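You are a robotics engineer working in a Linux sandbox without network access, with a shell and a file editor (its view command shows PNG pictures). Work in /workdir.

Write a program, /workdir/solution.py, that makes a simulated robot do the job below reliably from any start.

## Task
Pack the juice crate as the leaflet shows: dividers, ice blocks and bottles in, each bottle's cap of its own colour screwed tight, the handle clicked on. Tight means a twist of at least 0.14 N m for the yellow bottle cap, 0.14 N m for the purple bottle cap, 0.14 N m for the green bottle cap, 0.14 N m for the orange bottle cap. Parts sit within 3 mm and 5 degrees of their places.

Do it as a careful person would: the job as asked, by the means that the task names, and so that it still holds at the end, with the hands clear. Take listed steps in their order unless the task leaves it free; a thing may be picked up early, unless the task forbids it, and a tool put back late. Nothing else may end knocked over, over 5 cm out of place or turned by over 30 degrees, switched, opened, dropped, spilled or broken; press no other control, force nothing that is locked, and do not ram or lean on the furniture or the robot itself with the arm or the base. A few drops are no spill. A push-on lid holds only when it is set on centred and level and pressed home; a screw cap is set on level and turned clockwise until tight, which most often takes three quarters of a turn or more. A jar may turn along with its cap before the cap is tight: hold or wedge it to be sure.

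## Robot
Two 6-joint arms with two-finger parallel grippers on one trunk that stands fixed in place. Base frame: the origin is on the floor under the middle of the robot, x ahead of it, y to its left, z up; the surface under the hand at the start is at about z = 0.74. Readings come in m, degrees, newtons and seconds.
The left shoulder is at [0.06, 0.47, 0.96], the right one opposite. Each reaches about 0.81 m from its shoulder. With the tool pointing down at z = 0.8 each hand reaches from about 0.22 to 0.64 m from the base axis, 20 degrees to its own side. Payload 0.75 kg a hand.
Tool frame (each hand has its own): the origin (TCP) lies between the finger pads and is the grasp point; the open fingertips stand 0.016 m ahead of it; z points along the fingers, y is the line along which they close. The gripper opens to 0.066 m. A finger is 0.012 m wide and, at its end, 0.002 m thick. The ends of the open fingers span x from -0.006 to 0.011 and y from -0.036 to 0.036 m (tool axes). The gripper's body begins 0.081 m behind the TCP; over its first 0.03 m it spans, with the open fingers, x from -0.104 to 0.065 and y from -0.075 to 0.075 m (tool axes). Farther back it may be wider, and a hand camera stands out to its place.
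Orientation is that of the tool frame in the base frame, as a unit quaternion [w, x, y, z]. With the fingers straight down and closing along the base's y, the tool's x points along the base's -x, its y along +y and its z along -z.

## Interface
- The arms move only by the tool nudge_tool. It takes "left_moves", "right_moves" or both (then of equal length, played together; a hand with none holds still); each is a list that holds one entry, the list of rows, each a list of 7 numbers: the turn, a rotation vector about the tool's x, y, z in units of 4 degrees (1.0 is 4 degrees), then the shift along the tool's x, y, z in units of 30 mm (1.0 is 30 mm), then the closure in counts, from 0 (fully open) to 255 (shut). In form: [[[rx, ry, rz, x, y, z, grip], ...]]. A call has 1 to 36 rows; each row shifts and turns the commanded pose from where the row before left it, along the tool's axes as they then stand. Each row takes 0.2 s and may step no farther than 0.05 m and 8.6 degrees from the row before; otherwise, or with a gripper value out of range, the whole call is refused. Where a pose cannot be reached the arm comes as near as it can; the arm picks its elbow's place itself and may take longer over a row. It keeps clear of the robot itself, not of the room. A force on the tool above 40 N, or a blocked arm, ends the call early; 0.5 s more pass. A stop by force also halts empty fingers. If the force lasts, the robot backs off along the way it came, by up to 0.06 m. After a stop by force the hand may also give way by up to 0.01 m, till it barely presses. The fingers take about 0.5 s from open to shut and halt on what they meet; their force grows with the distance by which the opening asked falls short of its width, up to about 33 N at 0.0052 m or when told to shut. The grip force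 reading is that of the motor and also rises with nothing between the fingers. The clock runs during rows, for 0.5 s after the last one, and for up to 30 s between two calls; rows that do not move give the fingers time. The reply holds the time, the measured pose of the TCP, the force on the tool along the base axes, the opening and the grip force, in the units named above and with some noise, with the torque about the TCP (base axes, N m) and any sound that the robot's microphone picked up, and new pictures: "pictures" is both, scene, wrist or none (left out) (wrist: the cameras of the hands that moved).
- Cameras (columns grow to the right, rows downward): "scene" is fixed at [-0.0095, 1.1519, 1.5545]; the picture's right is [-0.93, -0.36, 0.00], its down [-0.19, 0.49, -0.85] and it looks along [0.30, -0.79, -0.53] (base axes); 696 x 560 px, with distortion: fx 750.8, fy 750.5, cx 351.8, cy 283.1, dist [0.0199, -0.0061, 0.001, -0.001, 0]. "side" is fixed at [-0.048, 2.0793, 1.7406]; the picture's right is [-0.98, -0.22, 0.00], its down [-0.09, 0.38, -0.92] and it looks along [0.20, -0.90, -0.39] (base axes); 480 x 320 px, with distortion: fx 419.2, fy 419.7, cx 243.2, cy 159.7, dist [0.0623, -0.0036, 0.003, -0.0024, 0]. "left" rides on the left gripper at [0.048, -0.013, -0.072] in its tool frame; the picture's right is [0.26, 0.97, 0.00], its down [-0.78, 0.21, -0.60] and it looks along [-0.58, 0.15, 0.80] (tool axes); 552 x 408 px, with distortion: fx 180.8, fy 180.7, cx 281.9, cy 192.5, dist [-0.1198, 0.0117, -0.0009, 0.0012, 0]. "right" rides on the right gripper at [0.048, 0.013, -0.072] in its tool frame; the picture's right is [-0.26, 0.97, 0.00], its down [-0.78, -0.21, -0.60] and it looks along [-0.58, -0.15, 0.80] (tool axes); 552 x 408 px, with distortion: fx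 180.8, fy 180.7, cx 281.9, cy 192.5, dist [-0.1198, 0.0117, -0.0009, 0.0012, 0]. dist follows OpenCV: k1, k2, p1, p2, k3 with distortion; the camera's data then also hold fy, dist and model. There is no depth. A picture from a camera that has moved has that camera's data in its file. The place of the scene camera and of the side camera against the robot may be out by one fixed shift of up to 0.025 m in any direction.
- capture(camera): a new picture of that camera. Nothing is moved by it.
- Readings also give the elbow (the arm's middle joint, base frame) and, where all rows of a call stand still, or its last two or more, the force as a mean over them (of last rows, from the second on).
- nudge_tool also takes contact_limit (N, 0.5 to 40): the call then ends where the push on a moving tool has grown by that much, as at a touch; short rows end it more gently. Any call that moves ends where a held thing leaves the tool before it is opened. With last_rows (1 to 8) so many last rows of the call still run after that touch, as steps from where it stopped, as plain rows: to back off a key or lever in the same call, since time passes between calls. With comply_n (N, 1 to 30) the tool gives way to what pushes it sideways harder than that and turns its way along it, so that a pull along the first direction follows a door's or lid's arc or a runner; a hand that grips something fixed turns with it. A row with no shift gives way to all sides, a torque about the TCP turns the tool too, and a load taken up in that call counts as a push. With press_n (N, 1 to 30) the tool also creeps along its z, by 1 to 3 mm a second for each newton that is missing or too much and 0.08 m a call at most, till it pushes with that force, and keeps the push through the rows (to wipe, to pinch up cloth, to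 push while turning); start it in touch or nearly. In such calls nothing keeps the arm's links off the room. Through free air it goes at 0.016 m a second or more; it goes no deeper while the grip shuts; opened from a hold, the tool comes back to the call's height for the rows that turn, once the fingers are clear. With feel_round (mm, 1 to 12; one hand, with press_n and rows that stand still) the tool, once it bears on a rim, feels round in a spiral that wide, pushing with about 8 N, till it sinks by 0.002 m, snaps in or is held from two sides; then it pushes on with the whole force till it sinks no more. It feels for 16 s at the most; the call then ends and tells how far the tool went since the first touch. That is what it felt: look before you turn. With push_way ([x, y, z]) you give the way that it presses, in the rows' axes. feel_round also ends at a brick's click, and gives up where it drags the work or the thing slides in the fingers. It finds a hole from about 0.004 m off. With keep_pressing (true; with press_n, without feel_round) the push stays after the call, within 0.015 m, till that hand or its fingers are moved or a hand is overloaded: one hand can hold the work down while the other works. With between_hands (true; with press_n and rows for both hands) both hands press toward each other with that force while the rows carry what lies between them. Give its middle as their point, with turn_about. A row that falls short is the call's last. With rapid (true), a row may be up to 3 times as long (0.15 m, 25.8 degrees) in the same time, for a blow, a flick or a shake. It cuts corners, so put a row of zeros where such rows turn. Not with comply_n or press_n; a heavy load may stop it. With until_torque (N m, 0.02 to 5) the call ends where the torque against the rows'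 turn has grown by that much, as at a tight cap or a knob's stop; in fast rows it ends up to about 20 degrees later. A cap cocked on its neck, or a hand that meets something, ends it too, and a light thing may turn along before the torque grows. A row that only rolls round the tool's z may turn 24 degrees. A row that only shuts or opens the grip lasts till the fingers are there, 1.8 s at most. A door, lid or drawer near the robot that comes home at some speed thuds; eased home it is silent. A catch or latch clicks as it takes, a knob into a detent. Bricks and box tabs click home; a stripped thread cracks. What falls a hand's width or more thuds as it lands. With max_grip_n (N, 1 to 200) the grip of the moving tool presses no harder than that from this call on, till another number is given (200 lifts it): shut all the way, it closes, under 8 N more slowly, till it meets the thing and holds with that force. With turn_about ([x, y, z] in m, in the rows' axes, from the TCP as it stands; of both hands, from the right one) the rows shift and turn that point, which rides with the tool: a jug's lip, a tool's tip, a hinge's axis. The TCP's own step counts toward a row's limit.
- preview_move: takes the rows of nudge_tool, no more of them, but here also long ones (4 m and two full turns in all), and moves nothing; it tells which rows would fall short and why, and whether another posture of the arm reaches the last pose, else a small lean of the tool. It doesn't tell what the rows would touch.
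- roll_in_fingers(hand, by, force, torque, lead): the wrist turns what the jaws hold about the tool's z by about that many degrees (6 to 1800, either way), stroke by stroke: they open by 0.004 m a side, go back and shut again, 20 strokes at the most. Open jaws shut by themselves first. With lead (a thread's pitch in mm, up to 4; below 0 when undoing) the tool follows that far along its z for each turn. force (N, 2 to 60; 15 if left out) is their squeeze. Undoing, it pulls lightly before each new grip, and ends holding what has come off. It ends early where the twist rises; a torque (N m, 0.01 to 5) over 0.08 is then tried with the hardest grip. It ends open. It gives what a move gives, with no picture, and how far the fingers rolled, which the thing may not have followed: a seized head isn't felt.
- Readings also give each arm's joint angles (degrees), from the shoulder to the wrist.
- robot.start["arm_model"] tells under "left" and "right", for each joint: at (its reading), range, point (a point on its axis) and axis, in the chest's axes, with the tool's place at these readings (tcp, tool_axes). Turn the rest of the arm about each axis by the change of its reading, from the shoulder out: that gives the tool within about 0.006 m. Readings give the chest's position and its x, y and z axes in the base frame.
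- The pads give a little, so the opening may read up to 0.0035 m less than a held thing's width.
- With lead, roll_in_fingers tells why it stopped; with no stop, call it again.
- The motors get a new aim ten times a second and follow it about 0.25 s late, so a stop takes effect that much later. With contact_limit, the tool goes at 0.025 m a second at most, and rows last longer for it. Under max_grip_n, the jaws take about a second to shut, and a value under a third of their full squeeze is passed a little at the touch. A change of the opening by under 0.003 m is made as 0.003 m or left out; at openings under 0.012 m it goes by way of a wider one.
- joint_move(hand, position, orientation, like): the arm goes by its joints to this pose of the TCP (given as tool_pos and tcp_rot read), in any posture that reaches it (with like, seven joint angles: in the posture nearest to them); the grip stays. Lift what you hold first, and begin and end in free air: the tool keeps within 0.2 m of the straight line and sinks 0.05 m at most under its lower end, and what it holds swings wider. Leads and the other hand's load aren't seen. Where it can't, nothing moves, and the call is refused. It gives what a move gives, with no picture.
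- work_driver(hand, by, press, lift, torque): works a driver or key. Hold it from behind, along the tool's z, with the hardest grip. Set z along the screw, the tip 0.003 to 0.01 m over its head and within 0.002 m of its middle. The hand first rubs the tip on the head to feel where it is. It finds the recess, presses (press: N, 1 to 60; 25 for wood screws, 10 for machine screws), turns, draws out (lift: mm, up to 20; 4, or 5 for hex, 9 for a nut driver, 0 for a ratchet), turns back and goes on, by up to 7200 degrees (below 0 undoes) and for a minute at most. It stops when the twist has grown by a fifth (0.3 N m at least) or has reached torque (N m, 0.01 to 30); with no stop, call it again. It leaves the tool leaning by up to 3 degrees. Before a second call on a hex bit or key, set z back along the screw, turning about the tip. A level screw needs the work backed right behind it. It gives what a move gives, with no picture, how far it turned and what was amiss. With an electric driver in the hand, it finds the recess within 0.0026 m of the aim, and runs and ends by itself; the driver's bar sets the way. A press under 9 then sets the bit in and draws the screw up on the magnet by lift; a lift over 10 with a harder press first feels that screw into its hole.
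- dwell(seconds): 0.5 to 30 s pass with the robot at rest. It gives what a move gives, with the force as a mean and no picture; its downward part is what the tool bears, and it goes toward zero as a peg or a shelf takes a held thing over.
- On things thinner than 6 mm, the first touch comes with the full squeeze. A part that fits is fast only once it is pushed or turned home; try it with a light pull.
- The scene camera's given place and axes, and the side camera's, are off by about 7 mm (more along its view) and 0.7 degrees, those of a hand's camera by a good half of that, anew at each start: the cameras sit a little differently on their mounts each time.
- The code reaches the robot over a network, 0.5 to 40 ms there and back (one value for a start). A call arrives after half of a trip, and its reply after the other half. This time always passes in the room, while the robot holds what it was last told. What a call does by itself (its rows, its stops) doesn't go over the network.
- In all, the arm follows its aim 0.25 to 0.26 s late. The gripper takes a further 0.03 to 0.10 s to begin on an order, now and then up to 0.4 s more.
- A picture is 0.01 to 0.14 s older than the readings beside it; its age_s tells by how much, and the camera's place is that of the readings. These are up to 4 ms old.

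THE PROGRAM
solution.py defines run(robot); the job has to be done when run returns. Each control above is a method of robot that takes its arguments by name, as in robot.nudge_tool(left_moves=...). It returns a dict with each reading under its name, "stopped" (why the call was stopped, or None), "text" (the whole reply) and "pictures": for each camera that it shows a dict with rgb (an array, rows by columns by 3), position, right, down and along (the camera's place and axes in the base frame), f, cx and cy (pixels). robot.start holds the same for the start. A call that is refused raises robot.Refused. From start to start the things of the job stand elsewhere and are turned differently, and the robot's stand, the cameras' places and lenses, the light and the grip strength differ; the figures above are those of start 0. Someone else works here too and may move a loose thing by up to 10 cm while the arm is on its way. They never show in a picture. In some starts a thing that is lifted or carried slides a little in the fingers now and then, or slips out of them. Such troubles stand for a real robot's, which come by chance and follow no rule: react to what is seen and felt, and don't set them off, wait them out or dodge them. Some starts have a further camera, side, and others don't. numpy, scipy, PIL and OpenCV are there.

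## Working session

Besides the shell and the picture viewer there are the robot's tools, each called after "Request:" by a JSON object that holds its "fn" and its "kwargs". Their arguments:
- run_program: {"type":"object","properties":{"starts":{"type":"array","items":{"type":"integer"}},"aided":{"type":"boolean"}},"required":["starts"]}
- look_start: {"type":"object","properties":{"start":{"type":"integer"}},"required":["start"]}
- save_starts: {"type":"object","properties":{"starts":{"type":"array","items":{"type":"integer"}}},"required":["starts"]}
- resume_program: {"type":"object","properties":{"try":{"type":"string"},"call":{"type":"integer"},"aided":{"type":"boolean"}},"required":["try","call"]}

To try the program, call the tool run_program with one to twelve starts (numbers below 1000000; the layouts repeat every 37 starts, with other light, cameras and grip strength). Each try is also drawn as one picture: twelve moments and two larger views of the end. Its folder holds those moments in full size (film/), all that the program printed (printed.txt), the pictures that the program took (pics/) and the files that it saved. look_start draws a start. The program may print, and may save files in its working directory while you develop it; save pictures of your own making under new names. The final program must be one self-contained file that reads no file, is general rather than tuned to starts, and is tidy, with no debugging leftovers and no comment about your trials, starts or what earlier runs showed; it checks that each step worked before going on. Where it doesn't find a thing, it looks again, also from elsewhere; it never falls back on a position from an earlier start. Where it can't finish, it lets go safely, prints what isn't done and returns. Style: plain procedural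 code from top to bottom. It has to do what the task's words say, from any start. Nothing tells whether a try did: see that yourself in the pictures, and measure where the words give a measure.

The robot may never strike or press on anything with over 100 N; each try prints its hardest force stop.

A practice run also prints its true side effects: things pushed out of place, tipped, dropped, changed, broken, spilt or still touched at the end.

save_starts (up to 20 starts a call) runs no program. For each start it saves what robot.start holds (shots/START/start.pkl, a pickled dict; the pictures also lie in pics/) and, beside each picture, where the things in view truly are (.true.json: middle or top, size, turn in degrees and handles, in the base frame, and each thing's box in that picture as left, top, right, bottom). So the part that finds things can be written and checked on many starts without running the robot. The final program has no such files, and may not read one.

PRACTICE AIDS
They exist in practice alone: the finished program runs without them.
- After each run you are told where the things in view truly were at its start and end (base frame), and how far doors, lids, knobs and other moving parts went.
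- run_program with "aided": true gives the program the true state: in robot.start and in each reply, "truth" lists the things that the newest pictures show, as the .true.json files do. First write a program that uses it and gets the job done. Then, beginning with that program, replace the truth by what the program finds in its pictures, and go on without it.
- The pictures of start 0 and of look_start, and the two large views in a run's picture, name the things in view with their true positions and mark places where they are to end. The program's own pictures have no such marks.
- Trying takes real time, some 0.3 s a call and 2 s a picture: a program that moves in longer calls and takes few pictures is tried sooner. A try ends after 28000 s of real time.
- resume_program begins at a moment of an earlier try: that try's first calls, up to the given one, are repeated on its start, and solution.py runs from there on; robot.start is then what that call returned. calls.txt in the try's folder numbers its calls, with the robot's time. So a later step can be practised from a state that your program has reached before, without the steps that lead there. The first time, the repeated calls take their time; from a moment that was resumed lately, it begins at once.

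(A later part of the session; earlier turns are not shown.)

```bash
cd /workdir/dev; cat src/25_things.py
```

```text
# ---------------------------------------------------------------- the parts and what is known of them

# For each kind: the turn after which it looks the same, its mass, and the upright blocks that the hands keep
# clear of (x, y, half length, half width, corner radius and top, in millimetres).
KINDS = dict(
    crate=dict(period=180, mass=0.45, blocks=[(0, -59.6, 93, 5, 0, 66), (0, 59.6, 93, 5, 0, 66),
                                              (-88, 0, 5, 64, 0, 66), (88, 0, 5, 64, 0, 66),
                                              (-104, 0, 11, 14, 0, 80), (104, 0, 11, 14, 0, 80)]),
    rack=dict(period=360, mass=0.15, blocks=[(0, 0, 50, 62, 0, 22)]),
    short=dict(period=180, mass=0.02, blocks=[(0, 0, 58, 2.5, 0, 58)]),
    long=dict(period=180, mass=0.03, blocks=[(0, 0, 86.5, 2.5, 0, 58)]),
    ice=dict(period=90, mass=0.18, blocks=[(0, 0, 23.5, 23.5, 10, 97), (0, 0, 8, 8, 8, 104)]),
    bottle=dict(period=90, mass=0.22, blocks=[(0, 0, 24, 24, 9, 98), (0, 0, 16, 16, 16, 122)]),
    cap=dict(period=10, mass=0.005, blocks=[(0, 0, 20, 20, 20, 16)]),
    handle=dict(period=180, mass=0.08, blocks=[(0, 0, 116, 11, 0, 128)]))
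JUICES = ('green', 'yellow', 'purple', 'orange')

# The leaflet's plan, in the crate's frame, and the heights of a cap over the foot of its bottle.
FLOOR, RIM = 0.008, 0.066
CELLS = dict(green=(-0.057, 0.0285), orange=(0.057, 0.0285), yellow=(-0.057, -0.0285), purple=(0.057, -0.0285))
CAP_SET_ON, CAP_HOME = 0.1132, 0.1072

NEW_PLACE = spread((0, 0, 8), (25, 25, 0))
LOOSE = spread((0, 0, 2), (3, 3, 0))
RESTING = spread((0, 0, 0.15), (0.15, 0.15, 0))
STANDING = spread((2, 2, 6), (8, 8, 6))
NESTED = spread((1, 1, 2), (2.5, 2.5, 1.5))
TUMBLED = spread(6, 5)
IN_RACK = spread((1.5, 0.2, 0.4), (1.5, 0.4, 0.2))


def add_part(name, kind, solids):
    start = len(WORLD['covariance'])
    WORLD['covariance'] = block_diag(WORLD['covariance'], np.zeros((6, 6)))
    THINGS[name] = dict(KINDS[kind], name=name, kind=kind, shape=shape(solids), columns=slice(start, start + 6),
                        slopes=np.eye(6), parent=None, local=None, pose=None, wander=RESTING, lost=False,
                        seat=None, home=None, support=0, expected=0)
    return THINGS[name]


def add_parts():
    add_part('crate', 'crate', crate_solids())
    rack = add_part('rack', 'rack', rack_solids())
    for name, kind, offset, solids in (
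            ('first short divider', 'short', -0.042, divider_solids((-58, -3.1, 3.1, 58), (0, 29))),
            ('second short divider', 'short', 0, divider_solids((-58, -3.1, 3.1, 58), (0, 29))),
            ('long divider', 'long', 0.042, divider_solids((-86.6, -31.6, -25.4, 25.4, 31.6, 86.6), (29, 58)))):
        divider = add_part(name, kind, solids)
        divider.update(parent=rack, local=pose((0, offset, 0.006)), slot=pose((0, offset, 0.006)), wander=IN_RACK / 25)
        loosen(divider, IN_RACK)
    for name in ('first ice block', 'second ice block'):
        add_part(name, 'ice', ice_solids())
    for colour in JUICES:
        add_part(colour + ' bottle', 'bottle', bottle_solids(colour))
    add_part('handle', 'handle', handle_solids())
    for colour in JUICES:
        add_part(colour + ' cap', 'cap', [cylinder(19.6, (0, 15.7), colour, steps=8)])


def outline(thing):
    """Some hundred points on a thing, in its own frame."""
    points = thing['shape']['points']
    return points[np.unique(np.round(points / 0.012), axis=0, return_index=True)[1]]


def known():
    return [thing for thing in THINGS.values() if thing['pose'] is not None]


def lineage(node):
    """A thing or a hand, and all that it rides on."""
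    return [node] + lineage(node['parent']) if node else []


def rides_on(thing, carrier):
    return any(node is carrier for node in lineage(thing))


def is_lost(thing):
    return thing['pose'] is None or any(node.get('lost') for node in lineage(thing))


def has_fallen(thing):
    return thing['parent'] is None and tilt_of(thing['pose']) > 8


def located(node):
    if 'joints' in node:
        return node['pose']
    base = located(node['parent']) if node['parent'] else np.eye(4)
    return None if base is None or node['local'] is None else base @ node['local']


def refresh():
    for hand in HANDS.values():
        hand['pose'] = true_tool(hand, hand['joints'])
    for thing in THINGS.values():
        thing['pose'] = located(thing)


def loosen(thing, covariance):
    WORLD['covariance'][thing['columns'], thing['columns']] += covariance


def put(thing, where, parent, covariance, wander=RESTING):
    """Give a thing a new pose, on the table or riding on a parent."""
    thing.update(parent=parent, local=inverse(parent['pose']) @ where if parent else where, wander=wander, lost=False)
    WORLD['covariance'][thing['columns']] = 0
    WORLD['covariance'][:, thing['columns']] = 0
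    loosen(thing, covariance)
    refresh()


def lose(thing):
    """Keep no more of a thing's pose than where to begin looking for it."""
    put(thing, upright(thing['pose']), None, NEW_PLACE)
    thing.update(lost=True, seat=None)


# ---------------------------------------------------------------- measuring

def fit(view, things, scenery, nodes, prior):
    """Shift the nodes (hands and things), within their joint covariance, till the edges of the things match the
    picture. Gives the new covariance, and notes for each thing how much of its outline was found."""
    ends = np.cumsum([node['slopes'].shape[1] for node in nodes])
    columns = {id(node): slice(end - node['slopes'].shape[1], end) for node, end in zip(nodes, ends)}

    def rows_for(thing, points, slopes):
        rows = np.zeros((len(points), len(prior)))
        for sign, first in ((1, thing), (-1, view['hand'])):
            for node in lineage(first):
                if id(node) in columns:
                    rotation, origin = node['pose'][:3, :3], node['pose'][:3, 3]
                    levers = np.c_[np.cross(points - origin, slopes) @ rotation, slopes @ rotation]
                    rows[:, columns[id(node)]] += sign * levers @ node['slopes']
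        return rows

    shown = []
    for thing in things:
        thing.update(support=0, expected=0, sharpness=0, filled=0)
        edges = visible_edges(view, thing, scenery)
        if edges:
            points = apply(thing['pose'], thing['shape']['points'][edges['index']])
            rows = rows_for(thing, points, edges['across'] * view['f']
                            / np.linalg.norm(points - view['camera'][:3, 3], axis=1, keepdims=True))
            doubt = np.sqrt(np.mean(np.sum(rows @ prior * rows, 1)) + 1e-9)
            shown.append(dict(thing=thing, edges=edges, search=np.clip(3 * doubt, 3, 25)))
    moved, posterior, matches, rounds = np.zeros(len(prior)), prior, [], 2
    while shown and rounds:
        matches = [find_edges(view, item['thing'], item['edges'], item['search']) for item in shown]
        for scale in (0.6, 0.35, 0.25):
            system, pull = np.zeros_like(prior), np.zeros(len(prior))
            for match in matches:
                errors, points, slopes = edge_errors(view, match)
                rows = rows_for(match['thing'], points, slopes)
                weights = match['weight'] / (1 + (errors / scale / match['search']) ** 2) ** 2 * 3 / match['search']
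                system += rows.T @ (rows * weights[:, None])
                pull -= rows.T @ (errors * weights)
            posterior = np.linalg.solve(np.eye(len(prior)) + prior @ system, prior)
            step = posterior @ (system @ moved + pull) - moved
            moved += step
            for node in nodes:
                if 'joints' in node:
                    node['errors'] += step[columns[id(node)]]
                    node['pose'] = true_tool(node, node['joints'])
                elif node['local'] is not None:
                    node['local'] = node['local'] @ twisted(step[columns[id(node)]])
            for thing in things:
                thing['pose'] = located(thing)
            if view['hand']:
                view['camera'] = view['hand']['pose'] @ view['hand']['mount']
        rounds -= all(item['search'] == 3 for item in shown)
        for item in shown:
            if item['search'] > 3:
                item['edges'] = visible_edges(view, item['thing'], scenery) or item['edges']
            item['search'] = max(3, item['search'] * 0.6)
    for match in matches:
        errors = np.where(match['weight'] > 0, np.abs(edge_errors(view, match)[0]), 9)
        shares = match['counts'] / max(match['counts'].sum(), 1e-6)
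        match['thing'].update(expected=match['counts'].sum(), support=shares @ (errors < 1.2),
                              sharpness=shares @ ramp(errors, 1.2, 0), filled=shares @ match['filled'])
    view['matches'] = matches
    return (posterior + posterior.T) / 2


def stand_in(model, where):
    return dict(shape=model, local=where, pose=where, parent=None, slopes=np.eye(6))


def told_camera(picture):
    axes = Rotation.from_matrix(np.c_[picture['right'], picture['down'], picture['along']])
    return pose(picture['position'], axes.as_matrix())


def find_tint(picture):
    """The colour cast of a camera, from the grey of the table."""
    view = develop(picture, np.ones(3), told_camera(picture))
    plan = GRID[40:95, 70:250].reshape(-1, 2)
    pixels, shown = project(view, np.c_[plan, np.full(len(plan), TABLE)])
    colours = sample(cv2.blur(view['rgb'], (5, 5)), pixels[None, shown & (pixels[:, 1] < 130)])[0] + 1
    shares = colours / colours.mean(1, keepdims=True)
    tint = np.median(shares, 0)
    for share in (70, 50, 40):
        distances = np.linalg.norm(shares - tint, axis=1)
        tint = np.median(shares[distances <= np.percentile(distances, share)], 0)
    return tint


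def find_mount(hand, reply):
    """Where a camera really sits on its hand, from the outline of the fingers, and how well that outline fits."""
    picture = reply['pictures'][hand['name']]
    told = inverse(read_tool(hand, reply)) @ told_camera(picture)
    view = develop(picture, hand['tint'], told)
    fingers = stand_in(shape(finger_solids(hand['width']), 0.0012), np.eye(4))
    edges = visible_edges(view, fingers, [fingers])
    points, across = fingers['shape']['points'][edges['index']], edges['across'] * 0.0012
    shifts = np.stack(np.meshgrid(*[np.arange(-10, 10.1, 2) * 1e-3] * 3), -1).reshape(-1, 1, 3)
    light = np.log(cv2.GaussianBlur(view['hsv'][2], (0, 0), 1.5) + 20)
    sides = []
    for side in (-across, across):
        pixels, inside = project(view, (points + side + shifts).reshape(-1, 3))
        sides.append(np.where(inside.reshape(len(shifts), -1), sample(light, pixels.reshape(len(shifts), -1, 2)), np.nan))
    best = np.nan_to_num(np.clip(sides[1] - sides[0], -0.5, 0.5)).mean(1).argmax()
    fingers = stand_in(fingers['shape'], pose(shifts[best, 0]))
    for _ in range(2):
        fit(view, [fingers], [fingers], [fingers], respread(spread(0.8, 1.5), inverse(told)))
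    return inverse(fingers['pose']) @ told, fingers['support']


def view_of(hand, reply):
    view = develop(reply['pictures'][hand['name']], hand['tint'], hand['pose'] @ hand['mount'])
    view['free'] = ~silhouette(view, [stand_in(shape(finger_solids(hand['width'])), hand['pose'])], 3)
    view['free'][312:] = False
    for other in HANDS.values():
        if other is not hand:
            view['free'] &= ~silhouette(view, [stand_in(shape(hand_solids(other['width'])), other['pose'])], 4)
    view.update(hand=hand, joints=hand['joints'])
    return view


def measure(view):
    """Bring the hand and all known things into line with a picture."""
    for hand in HANDS.values():
        hand['slopes'] = error_slopes(hand)
    for thing in known():
        loosen(thing, thing['wander'])
    things = [thing for thing in known() if not is_lost(thing)]
    WORLD['covariance'] = fit(view, things, things, [*HANDS.values(), *THINGS.values()], WORLD['covariance'])
    refresh()


def seen(thing):
    """Whether the last picture showed a thing where it is thought to be."""
    return thing['expected'] > 6 and thing['support'] > 0.5


def missed(thing):
    """Whether the last picture should have shown a thing, and did not."""
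    return thing['expected'] > 12 and thing['support'] < 0.3 and thing['filled'] < 0.45


# ---------------------------------------------------------------- finding things

CELL = 0.005
GRID = np.stack(np.meshgrid(np.arange(0.12, 0.82, CELL), np.arange(-0.8, 0.75, CELL), indexing='ij'), -1)


def assembly(thing):
    """The shape of a thing with all that rides on it."""
    solids = []
    for part in THINGS.values():
        if rides_on(part, thing):
            frame = np.eye(4)
            for node in lineage(part)[:-len(lineage(thing))]:
                frame = node['local'] @ frame
            solids += [placed(solid, frame) for solid in part['shape']['solids']]
    return shape(solids)


def colour_plan(views, frees, colour, height):
    """A plan of the table at a height: above zero where the pictures show the colour, below where they do not."""
    points = np.c_[GRID.reshape(-1, 2), np.full(GRID.size // 2, TABLE + height)]
    total, count = np.zeros((2, *GRID.shape[:2]), np.float32)
    for view, free in zip(views, frees):
        pixels, shown = in_sight(view, points, free)
        shown = (shown & (np.linalg.norm(points - view['camera'][:3, 3], axis=1) < 0.6)).reshape(total.shape)
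        total += (sample(colour_map(view, colour), pixels.reshape(GRID.shape)) - 0.3) * shown
        count += shown
    return cv2.GaussianBlur(total / np.maximum(count, 1), (0, 0), 0.6)


def likely_places(model, period, views, others, near):
    """The few poses on the table at which the colours of a model agree best with the pictures."""
    frees = [view['free'] & ~silhouette(view, others, 2) for view in views]
    fine = np.arange(-0.1375, 0.138, CELL / 2)
    section = np.stack(np.meshgrid(fine, fine, indexing='ij'), -1)
    yaws = np.arange(-period / 2, period / 2, 10) + (0 if near is None else yaw_of(near))
    scores, total = np.zeros((len(yaws), *GRID.shape[:2]), np.float32), 0
    for height in np.array([0.12, 0.42, 0.68, 0.92]) * model['points'][:, 2].max():
        for colour in sorted({solid['colour'] for solid in model['solids']} & set(COLOURS)):
            inside = np.zeros(section.shape[:2], np.uint8)
            for solid in model['solids']:
                if solid['colour'] == colour:
                    sides = section @ solid['normals'][:, :2].T + height * solid['normals'][:, 2]
                    inside[np.all(sides < solid['offsets'], -1)] = 1
            if not inside.any():
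                continue
            hull = cv2.fillConvexPoly(0 * inside, cv2.convexHull(cv2.findNonZero(inside)), 1)
            around = cv2.dilate(hull, np.ones((15, 15))) - cv2.dilate(hull, np.ones((5, 5)))
            stencil = (inside / inside.sum() - 0.5 * around / around.sum()).astype(np.float32)
            plan = colour_plan(views, frees, colour, height)
            for i, yaw in enumerate(yaws):
                middle = (len(fine) - 1) / 2
                turned = cv2.warpAffine(stencil, cv2.getRotationMatrix2D((middle, middle), float(yaw), 1), stencil.shape)
                scores[i] += cv2.filter2D(plan, -1, 4 * cv2.blur(turned, (2, 2))[1::2, 1::2])
            total += 1
    best, places = scores.max(0) / total, []
    if near is not None and len(views) == 1:
        best[np.linalg.norm(GRID - near[:2, 3], axis=-1) > 0.2] = 0
    while best.max() > 0.17 and len(places) < 4:
        cell = np.unravel_index(best.argmax(), best.shape)
        places.append(standing(*GRID[cell], yaws[scores[(slice(None), *cell)].argmax()]))
        best[np.linalg.norm(GRID - GRID[cell], axis=-1) < 0.03] = 0
    return places


def second_opinion(thing, view, starts, prior):
    """Fit a thing on its own, from several poses, and give the fit that is sharpest."""
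    others = [other for other in known() if other is not thing and not is_lost(other)]
    trials = [stand_in(thing['shape'], start) for start in starts]
    for trial in trials:
        fit(dict(view, hand=None), [trial], others + [trial], [trial], prior)
    return max(trials, key=lambda trial: trial['sharpness'])


def coloured_body(thing):
    """Points on the solids that have a thing's main colour."""
    solids = thing['shape']['solids']
    return outline(dict(shape=shape([solid for solid in solids if solid['colour'] == solids[0]['colour']])))


def upended(thing):
    """The change of pose that puts a thing's foot where the top of its coloured body was."""
    return pose((0, 0, coloured_body(thing)[:, 2].max()), turn(ACROSS, 180))


def recheck_turn(thing, view):
    """A thing with round corners may fit fairly well at a wrong yaw, and a fallen one the wrong way round."""
    yaws = (0, -18, 18, -36, 36) if thing['period'] == 90 else (0,)
    ends = [np.eye(4), upended(thing)] if tilt_of(thing['pose']) > 45 else [np.eye(4)]
    starts = [thing['pose'] @ end @ standing(0, 0, yaw, 0) for end in ends for yaw in yaws]
    if len(starts) > 1:
        prior = spread((0.3, 0.3, 8), (2, 2, 0.5)) + has_fallen(thing) * TUMBLED / 4
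        best = second_opinion(thing, view, starts, prior)
        if apart(best['pose'], thing['pose'])[1] > 3:
            note('turn rechecked', thing['name'], apart(best['pose'], thing['pose'])[1])
            put(thing, best['pose'], thing['parent'], TUMBLED / 9 if has_fallen(thing) else LOOSE)
            measure(view)


def colour_space(thing, views, others, points):
    """How well the pictures agree that the colour of a thing is at each of the points."""
    colour = thing['shape']['solids'][0]['colour']
    alike = [other for other in others if other['shape']['solids'][0]['colour'] == colour]
    total = np.zeros(len(points))
    for view in views:
        share = cv2.GaussianBlur(colour_map(view, colour), (0, 0), 1)
        votes = np.where(silhouette(view, others, 1), share, share - 2 * (1 - share)) * ~silhouette(view, alike, 1)
        pixels, shown = in_sight(view, points)
        columns, rows = np.round(pixels[shown]).astype(int).T
        total[shown] += votes[rows, columns]
    return total


def tumbled_places(thing, views, others):
    """Poses of any kind, near where a thing was lost, at which it fills the space that shows its colour.
    They are bred from random poses, half of which lie flat."""
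    size = np.array([100, 100, 40])
    corner = np.r_[thing['pose'][:2, 3] - size[:2] * CELL / 2, TABLE - 2 * CELL]
    cells = corner + np.indices(size).reshape(3, -1).T * CELL
    space = np.where(cells[:, 2] < TABLE - 0.001, -len(views), colour_space(thing, views, others, cells))
    body, random, count = coloured_body(thing)[::2], np.random.default_rng(0), 12000
    middle = (body.max(0) + body.min(0)) / 2
    body = 0.95 * (body - middle)
    angles = random.uniform(0, 360, (count, 3))
    angles[::2, 1:] = 90, 0
    poses = np.tile(np.eye(4), (count, 1, 1))
    poses[:, :3, :3] = Rotation.from_euler('ZXZ', angles, degrees=True).as_matrix()
    poses[:, :3, 3] = (cells[random.choice(np.argsort(space)[-600:], count)]
                       - np.einsum('nij,nj->ni', poses[:, :3, :3], random.choice(body, count)))
    for scale in 0.75 ** np.arange(10):
        steps = (carried(poses, body) - corner) / CELL
        scores = map_coordinates(space.reshape(size), steps.T, order=1, cval=-len(views)).mean(0)
        poses = np.tile(poses[np.argsort(-scores)[:100]], (30, 1, 1))
        turns = Rotation.from_rotvec(random.normal(0, 0.2 * scale, (2900, 3))).as_matrix()
        poses[100:, :3, :3] = turns @ poses[100:, :3, :3]
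        poses[100:, :3, 3] += random.normal(0, 0.01 * scale, (2900, 3))
    return [poses[0] @ pose(-middle) @ end @ standing(0, 0, yaw, 0) for end in (np.eye(4), upended(thing))
            for yaw in ((0, 30, 60) if thing['period'] == 90 else (0,))]


def seats_for(thing):
    """The poses in the crate's frame where a thing may go."""
    if thing['kind'] == 'short':
        places, yaws = [(-0.0285, 0, FLOOR), (0.0285, 0, FLOOR)], (90, 270)
    elif thing['kind'] == 'ice':
        places, yaws = [(0, -0.0285, FLOOR), (0, 0.0285, FLOOR)], (0, 90, 180, 270)
    elif thing['kind'] == 'bottle':
        places, yaws = [(*CELLS[thing['name'].split()[0]], FLOOR)], (0, 90, 180, 270)
    else:
        places, yaws = [(0, 0, RIM if thing['kind'] == 'handle' else FLOOR)], (0, 180)
    taken = [other['seat'][:3, 3] for other in known()
             if other is not thing and other['kind'] == thing['kind'] and other['seat'] is not None]
    return [pose(place, turn(UP, yaw)) for place in places for yaw in yaws
            if all(np.linalg.norm(other - place) > 0.02 for other in taken)]


def nests(thing, others):
    """The free places off the table that a thing may have fallen into: its pose there, what it rides on, and a doubt."""
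    crate, places = THINGS['crate'], []
    if thing['kind'] in ('ice', 'bottle'):
        places = [(crate, pose((x, y, FLOOR))) for x in (-0.057, 0, 0.057) for y in (-0.0285, 0.0285)]
    elif thing['kind'] == 'cap':
        places = [(THINGS[thing['name'].replace('cap', 'bottle')], pose((0, 0, CAP_SET_ON)))]
    elif thing['kind'] in ('short', 'long', 'handle'):
        places = [(crate, seat) for seat in seats_for(thing)[::2]]
    if 'slot' in thing:
        places.append((THINGS['rack'], thing['slot']))
    return [(base['pose'] @ local, base, NESTED) for base, local in places if not is_lost(base)
            and all(other is base or apart(other['pose'], base['pose'] @ local)[0] > 0.02 for other in others)]


def trial_fits(model, place, prior, views, others, count):
    """Fits of a model, from a pose, to each of so many of the nearest pictures that show that place."""
    trials = []
    for view in sorted(views, key=lambda view: np.linalg.norm(view['camera'][:3, 3] - place[:3, 3])):
        if len(trials) < count and in_sight(view, apply(place, model['points']))[1].mean() > 0.6:
            trial = stand_in(model, place)
            fit(dict(view, hand=None), [trial], others + [trial], [trial], prior)
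            if trial['expected'] > 6:
                trials.append(trial)
    return trials


def detect(thing, views):
    """Give a thing the pose that the pictures bear out best, if there is one. It takes several pictures to find
    a thing that has toppled, and a very good fit to rule that out in one."""
    model, near, needed = assembly(thing), thing['pose'], min(len(views), 2)
    others = [other for other in known() if not rides_on(other, thing) and not is_lost(other)]
    places = [(place, None, STANDING) for place in likely_places(model, thing['period'], views, others, near)]
    may_topple = near is not None and thing['kind'] not in ('crate', 'rack')
    if may_topple:
        places += nests(thing, others)
    if may_topple and needed > 1:
        places += [(place, None, TUMBLED) for place in tumbled_places(thing, views, others)]
    best, best_worth = None, 0.75 if may_topple and needed == 1 else 0.55
    for place, base, prior in places:
        trials = trial_fits(model, place, prior, views, others, 2 * needed)
        good = [trial for trial in trials if trial['support'] > 0.55 and tilt_of(inverse(place) @ trial['pose']) < 12
                and abs(trial['pose'][2, 3] - place[2, 3]) < 0.03]
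        if len(good) >= needed:
            worth = np.mean([trial['support'] for trial in trials]) + 0.05 * len(good) + 0.1 * bool(base)
            where = good[0]['pose']
            if worth > best_worth:
                on_table = tilt_of(place) < 8 and abs(place[2, 3] - TABLE) < 0.01 and not base
                best = (upright(where), None, NEW_PLACE) if on_table else (place if base else where, base, prior)
                best_worth = worth
    if best:
        put(thing, *best)
        note('found', thing['name'], thing['pose'][:3, 3] * 1e3, best[1] and best[1]['name'], best_worth, tilt_of(thing['pose']), 'was', near is not None and near[:2, 3] * 1e3)
    return bool(best)
```

```bash
cd /workdir/dev; cat src/30_arms.py src/40_survey.py
```

```text
# ---------------------------------------------------------------- the arms

LINKS = (((0, 0, 0), UP), ((0, 0, 0), ACROSS), ((0.06, 0, 0.3), ACROSS),
         ((0, 0, 0.3), UP), ((0, 0, 0), ACROSS), ((0, 0, 0), UP))
HAND_LENGTH = 0.1997
OPENING = 0.066
LOWEST, HIGHEST = np.array([[-150, -95, 30, -130, 8, -170], [150, 69.5, 165, 130, 120, 170]])
SAG = np.array([0, -0.9, -0.5, 0, -0.3, 0])               # how far each joint's aim lies from where it rests
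PLAY = np.array([0.15, 0.75, 0.42, 0.12, 0.18, 0.22])       # how far friction holds it back, either way
LINK_MASSES = ((0.8, 1, (0.02, 0, 0.2)), (0.7, 2, (0, 0, 0.15)), (0.9, 5, (-0.01, 0, 0.1)))

# An arm's errors: joint offsets, give under its own weight and under a load, the places of its shoulder and its
# tool, and a passing rest that holds only near the present posture.
PASSING = spread(0.15, 0.6)
ARM_SPREAD = block_diag(np.diag(np.square([1, 1.2, 1.2, 2.5, 2.5, 2.5, 0.1, 0.15, 0.4, 0.4, 0.15, 0.2, 0.6, 0.6])),
                        spread(0.4, 3), spread((0.3, 0.3, 1), 1), PASSING)


def joint_frames(hand, joints):
    """The frames of the six joints and of the tool."""
    frames = [pose(hand['shoulder'])]
    for (offset, axis), angle in zip(LINKS, joints):
        frames.append(frames[-1] @ pose(offset, turn(axis, angle)))
    return frames[1:] + [frames[-1] @ pose((0, 0, HAND_LENGTH))]


def arm_joints(hand, tools):
    """The joint angles for tool poses, elbow up. Out of reach, the elbow comes out straight."""
    x, y, z = np.moveaxis(tools[..., :3, 3] - HAND_LENGTH * tools[..., :3, 2] - hand['shoulder'], -1, 0)
    upper, fore, kink = np.hypot(0.06, 0.3), 0.3, np.arctan2(0.06, 0.3)
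    swing = np.arctan2(y, x)
    bend = np.arccos(np.clip((x * x + y * y + z * z - upper ** 2 - fore ** 2) / (2 * upper * fore), -1, 1))
    pitch = np.arctan2(np.hypot(x, y), z) - np.arctan2(fore * np.sin(bend), upper + fore * np.cos(bend)) + bend
    along = np.stack([np.cos(swing) * np.sin(pitch), np.sin(swing) * np.sin(pitch), np.cos(pitch)], -1)
    aside = np.stack([-np.sin(swing), np.cos(swing), 0 * swing], -1)
    wrist = np.stack([np.cross(aside, along), aside, along], -2) @ tools[..., :3, :3]
    return np.degrees(np.stack([swing, pitch - bend - kink, bend + kink,
                                np.arctan2(wrist[..., 1, 2], wrist[..., 0, 2]),
                                np.arccos(np.clip(wrist[..., 2, 2], -1, 1)),
                                np.arctan2(wrist[..., 2, 1], -wrist[..., 2, 0])], -1))


def effort(hand, tools):
    """How awkward tool poses are for an arm: infinite where it cannot take them."""
    joints = arm_joints(hand, tools)
    cost = (3 * ramp(joints[..., 2], 70, 30) ** 2 + 2 * ramp(joints[..., 4], 35, 10) ** 2
            + 2 * ramp(joints[..., 2], 135, 165) ** 2 + 2 * ramp(np.abs(joints[..., 5]), 110, 170) ** 2
            + 2 * ramp(joints[..., 1], 62, 70) ** 2 + (joints[..., 3] / 100) ** 2)
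    return np.where(np.all((joints > LOWEST) & (joints < HIGHEST), -1), cost, np.inf)


def weight_torques(frames, masses):
    """The torques that masses (kg, joint, place on its link) put on the four joints that bear them."""
    torques = np.zeros(6)
    for mass, link, place in masses:
        for joint in range(1, min(link, 4) + 1):
            arm = apply(frames[link], place) - frames[joint][:3, 3]
            axis = frames[joint][:3, :3] @ LINKS[joint][1]
            torques[joint] += 9.81 * mass * (arm[0] * axis[1] - arm[1] * axis[0])
    return torques[1:5]


def true_tools(hand, joints, error_sets):
    """Where the tool really is at these joint readings, for each set of errors."""
    frames = joint_frames(hand, joints)
    own = weight_torques(frames, LINK_MASSES)
    load = weight_torques(frames, [(hand['load'], 6, (0, 0, 0))])
    shoulder, tools = pose(hand['shoulder']), []
    for errors in error_sets:
        angles = joints + errors[:6]
        angles[1:5] += errors[6:10] * own + errors[10:14] * load
        tools.append(shoulder @ twisted(errors[14:20]) @ inverse(shoulder) @ joint_frames(hand, angles)[-1]
                     @ twisted(errors[20:26] + errors[26:]))
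    return tools


def true_tool(hand, joints):
    return true_tools(hand, joints, [hand['errors']])[0]


def error_slopes(hand):
    """How the true tool pose changes with each of the arm's errors."""
    tools = true_tools(hand, hand['joints'], hand['errors'] + 1e-5 * np.eye(len(hand['errors'])))
    changes = inverse(hand['pose']) @ np.array(tools)
    return np.c_[rotvec(changes[:, :3, :3]), changes[:, :3, 3]].T / 1e-5


def read_tool(hand, reply):
    w, x, y, z = reply[hand['name'] + '_tcp_rot']
    return pose(reply[hand['name'] + '_tool_pos'], Rotation.from_quat([x, y, z, w]).as_matrix())


def drift(hand, before):
    """Forget an arm's passing error by as much as it has moved."""
    stays = np.exp(-np.linalg.norm(hand['joints'] - before) / 40)
    passing = slice(hand['columns'].stop - 6, hand['columns'].stop)
    hand['errors'][-6:] *= stays
    WORLD['covariance'][passing] *= stays
    WORLD['covariance'][:, passing] *= stays
    WORLD['covariance'][passing, passing] += (1 - stays ** 2) * PASSING
    refresh()


def take_in(reply):
    """Note the readings of a reply."""
    WORLD['snapped'] |= 'snap' in reply.get('heard', '')
    for hand in HANDS.values():
        before, hand['joints'] = hand['joints'], arm_joints(hand, read_tool(hand, reply))
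        hand.update(width=reply[hand['name'] + '_width'], force=np.array(reply[hand['name'] + '_force']))
        drift(hand, before)
    return reply


def nudge(hand, steps, picture=False, **options):
    """Play steps, which are twists in the tool's frame, with the grip as it is asked for."""
    closure = float(np.clip(255 * (1 - hand['opening'] / OPENING), 0, 255))
    rows = []
    for step in steps:
        count = 1 + int(max(np.linalg.norm(step[3:]) / 0.048, np.degrees(np.linalg.norm(step[:3])) / 8.4))
        for part in range(count):
            shift = twisted(step * part / count)[:3, :3].T @ step[3:]
            rows.append([*(np.degrees(step[:3]) / 4 / count).tolist(), *(shift / 0.03 / count).tolist(), closure])
    while True:
        now, rows = rows[:36], rows[36:]
        shots = dict(pictures='wrist') if picture and not rows else {}
        reply = take_in(WORLD['robot'].nudge_tool(**{hand['name'] + '_moves': [now]}, **shots, **options))
        if reply['stopped'] or not rows:
            return reply


def rest(rows):
    return [np.zeros(6)] * rows


def follow(hand, tools, picture=False, pause=0, touching=False, **options):
    """Take the tool through true poses. Each joint's aim leads it by its friction, so that it keeps to the way.
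    While the tool is touching something, what it falls short by is a push, which the next call takes back."""
    goals = arm_joints(hand, np.array(tools))
    last = goals[-1].copy()
    for _ in range(3):
        last += wrap(goals[-1] - arm_joints(hand, true_tool(hand, last)))
    first = wrap(hand['joints'] - arm_joints(hand, hand['pose']))
    goals += first + np.linspace(0, 1, len(goals) + 1)[1:, None] * (last - goals[-1] - first)
    joints, lead, steps = hand['joints'], hand['lead'], []
    aim = joint_frames(hand, joints + SAG + lead)[-1]
    for goal in goals:
        lead = np.clip(lead + 4 * (goal - joints), -PLAY, PLAY)
        joints, before, aim = goal, aim, joint_frames(hand, goal + SAG + lead)[-1]
        steps.append(twist_of(inverse(before) @ aim))
    reply = nudge(hand, steps + rest(pause), picture, **options)
    lead = 0 * lead if reply['stopped'] else lead + joints - hand['joints']
    hand['lead'] = lead if touching else np.clip(lead, -PLAY, PLAY)
    return reply


def line(start, end, stride=0.03, spins=0):
    """Poses along a straight line. They turn about the vertical the short way, or with whole spins more."""
    change = end[:3, :3] @ start[:3, :3].T
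    yaw = np.degrees(np.arctan2(change[1, 0] - change[0, 1], change[0, 0] + change[1, 1]))
    lean = np.degrees(rotvec(turn(UP, -yaw) @ change))
    yaw += 360 * spins
    way = end[:3, 3] - start[:3, 3]
    count = 1 + int(max(np.linalg.norm(way) / stride, np.hypot(yaw, np.linalg.norm(lean)) / 7))
    return [pose(start[:3, 3] + share * way, turn(UP, share * yaw) @ turn(lean, share) @ start[:3, :3])
            for share in np.arange(1, count + 1) / count]


def settle(hand, goal, tolerance=0.001, tries=4):
    """Trim the tool onto a pose that it is close to."""
    for _ in range(tries):
        distance, angle = apart(hand['pose'], goal)
        if distance < tolerance and angle < tolerance * 500:
            break
        follow(hand, line(hand['pose'], goal, 0.01), pause=1)


def roll(hand, **options):
    reply = take_in(WORLD['robot'].roll_in_fingers(hand=hand['name'], force=20, **options))
    hand['lead'] = np.zeros(6)
    return reply


def set_grip(hand, opening, picture=False):
    hand['opening'] = opening
    return nudge(hand, rest(2), picture)


# ---------------------------------------------------------------- the survey

# Places of the left hand (x, y, z, heading, tilt) that show its half of the table; the right hand mirrors them.
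LOOKOUTS = ((0.36, 0.14, 1.02, -25, 20), (0.46, 0.2, 1.0, -10, 30), (0.4, 0.25, 1.02, -95, 5),
            (0.44, 0.36, 1.02, -5, 20), (0.42, 0.32, 1.02, 80, 10), (0.3, 0.42, 1.03, -15, 8))


def lookout(hand, x, y, z, heading, tilt):
    return pose((x, hand['side'] * y, z), pointing(hand['side'] * heading, tilt))


def set_up(robot):
    start = robot.start
    HANDS.clear()
    THINGS.clear()
    WORLD.update(robot=robot, covariance=block_diag(ARM_SPREAD, ARM_SPREAD), depth=np.full(GRID.shape[1], 0.61),
                 snapped=False, effort_allowed=0, failures=[])
    for i, (name, side) in enumerate((('left', 1), ('right', -1))):
        size = len(ARM_SPREAD)
        hand = HANDS[name] = dict(
            name=name, side=side, shoulder=np.add(start['chest position'], start['arm_model'][name]['point'][1]),
            errors=np.zeros(size), slopes=np.zeros((6, size)), columns=slice(i * size, (i + 1) * size),
            lead=np.zeros(6), load=0, opening=OPENING, parent=None, held=None, watching=False)
        hand['joints'] = arm_joints(hand, read_tool(hand, start))
    add_parts()
    take_in(start)


def calibrate_camera(hand, replies):
    hand['tint'] = np.median([find_tint(reply['pictures'][hand['name']]) for reply in replies], 0)
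    mounts = sorted((find_mount(hand, reply) for reply in replies), key=lambda found: -found[1])
    best = mounts[0][0]
    hand['mount'] = best @ twisted(np.median([twist_of(inverse(best) @ mount) for mount, _ in mounts[:3]], 0))


def find_edge(views):
    """The x of the table's front edge: the innermost long, straight change of shade before the parts."""
    xs, ys = np.arange(0.12, 0.36, 0.002), np.arange(-0.45, 0.45, 0.005)
    plan = np.stack(np.meshgrid(xs, ys, [TABLE], indexing='ij'), -1)[:, :, 0]
    steps = []
    for view in views:
        pixels, shown = in_sight(view, plan.reshape(-1, 3))
        shade = np.log(sample(view['hsv'][2], pixels.reshape(*plan.shape[:2], 2)) + 10)
        shade[~shown.reshape(shade.shape)] = np.nan
        steps.append(np.minimum(np.abs(shade[4:] - shade[:-4]), 0.25))
    steps = np.concatenate(steps, 1)
    strength = np.nansum(steps, 1) / (np.isfinite(steps).sum(1) + 20)
    xs = xs[2:-2]
    strength[xs > min([thing['pose'][0, 3] for thing in known()], default=1) - 0.015] = 0
    peaks = (strength > 0.6 * strength.max()) & (strength >= np.roll(strength, 1)) & (strength >= np.roll(strength, -1))
    return xs[peaks].max()


def widen_depth(thing):
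    """The table is free of the leaflet up to an x for each y: it is so as far back as a thing stands."""
    points = apply(thing['pose'], outline(thing))
    near = np.abs(GRID[0, :, 1, None] - points[:, 1]) < 0.1
    depths = near * (points[:, 0] + 0.015 - 0.45 * (points[:, 2] - TABLE))
    WORLD['depth'] = np.maximum(WORLD['depth'], depths.max(1))


def loose_parts():
    return [thing for thing in THINGS.values() if thing['parent'] is None]


def survey():
    """Look over the table with both hands, calibrate them, and find all the parts."""
    views, votes = [], dict.fromkeys(THINGS, 0)
    for hand in HANDS.values():
        replies = [follow(hand, line(hand['pose'], lookout(hand, *place)), True, 1) for place in LOOKOUTS]
        calibrate_camera(hand, [WORLD['robot'].start] + replies[:3])
        for reply in replies:
            hand['joints'], last = arm_joints(hand, read_tool(hand, reply)), hand['joints']
            drift(hand, last)
            view = view_of(hand, reply)
            views.append(view)
            measure(view)
            if any([detect(thing, [view]) for thing in loose_parts() if thing['pose'] is None and thing['kind'] != 'cap']):
                measure(view)
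            for thing in known():
                votes[thing['name']] += int(seen(thing)) - int(missed(thing))
    for view in views:
        view['camera'] = true_tool(view['hand'], view['joints']) @ view['hand']['mount']
    doubtful = [thing for thing in loose_parts() if votes[thing['name']] < 2]
    for thing in doubtful:
        thing['local'] = None
    refresh()
    for thing in doubtful:
        if detect(thing, views):
            put(thing, thing['pose'], None, LOOSE)
    ys = [y for thing in known() for y in apply(thing['pose'], outline(thing))[:, 1]]
    WORLD.update(edge=find_edge(views), sides=(min(ys + [-0.4]), max(ys + [0.4])))
    for thing in known():
        widen_depth(thing)
```

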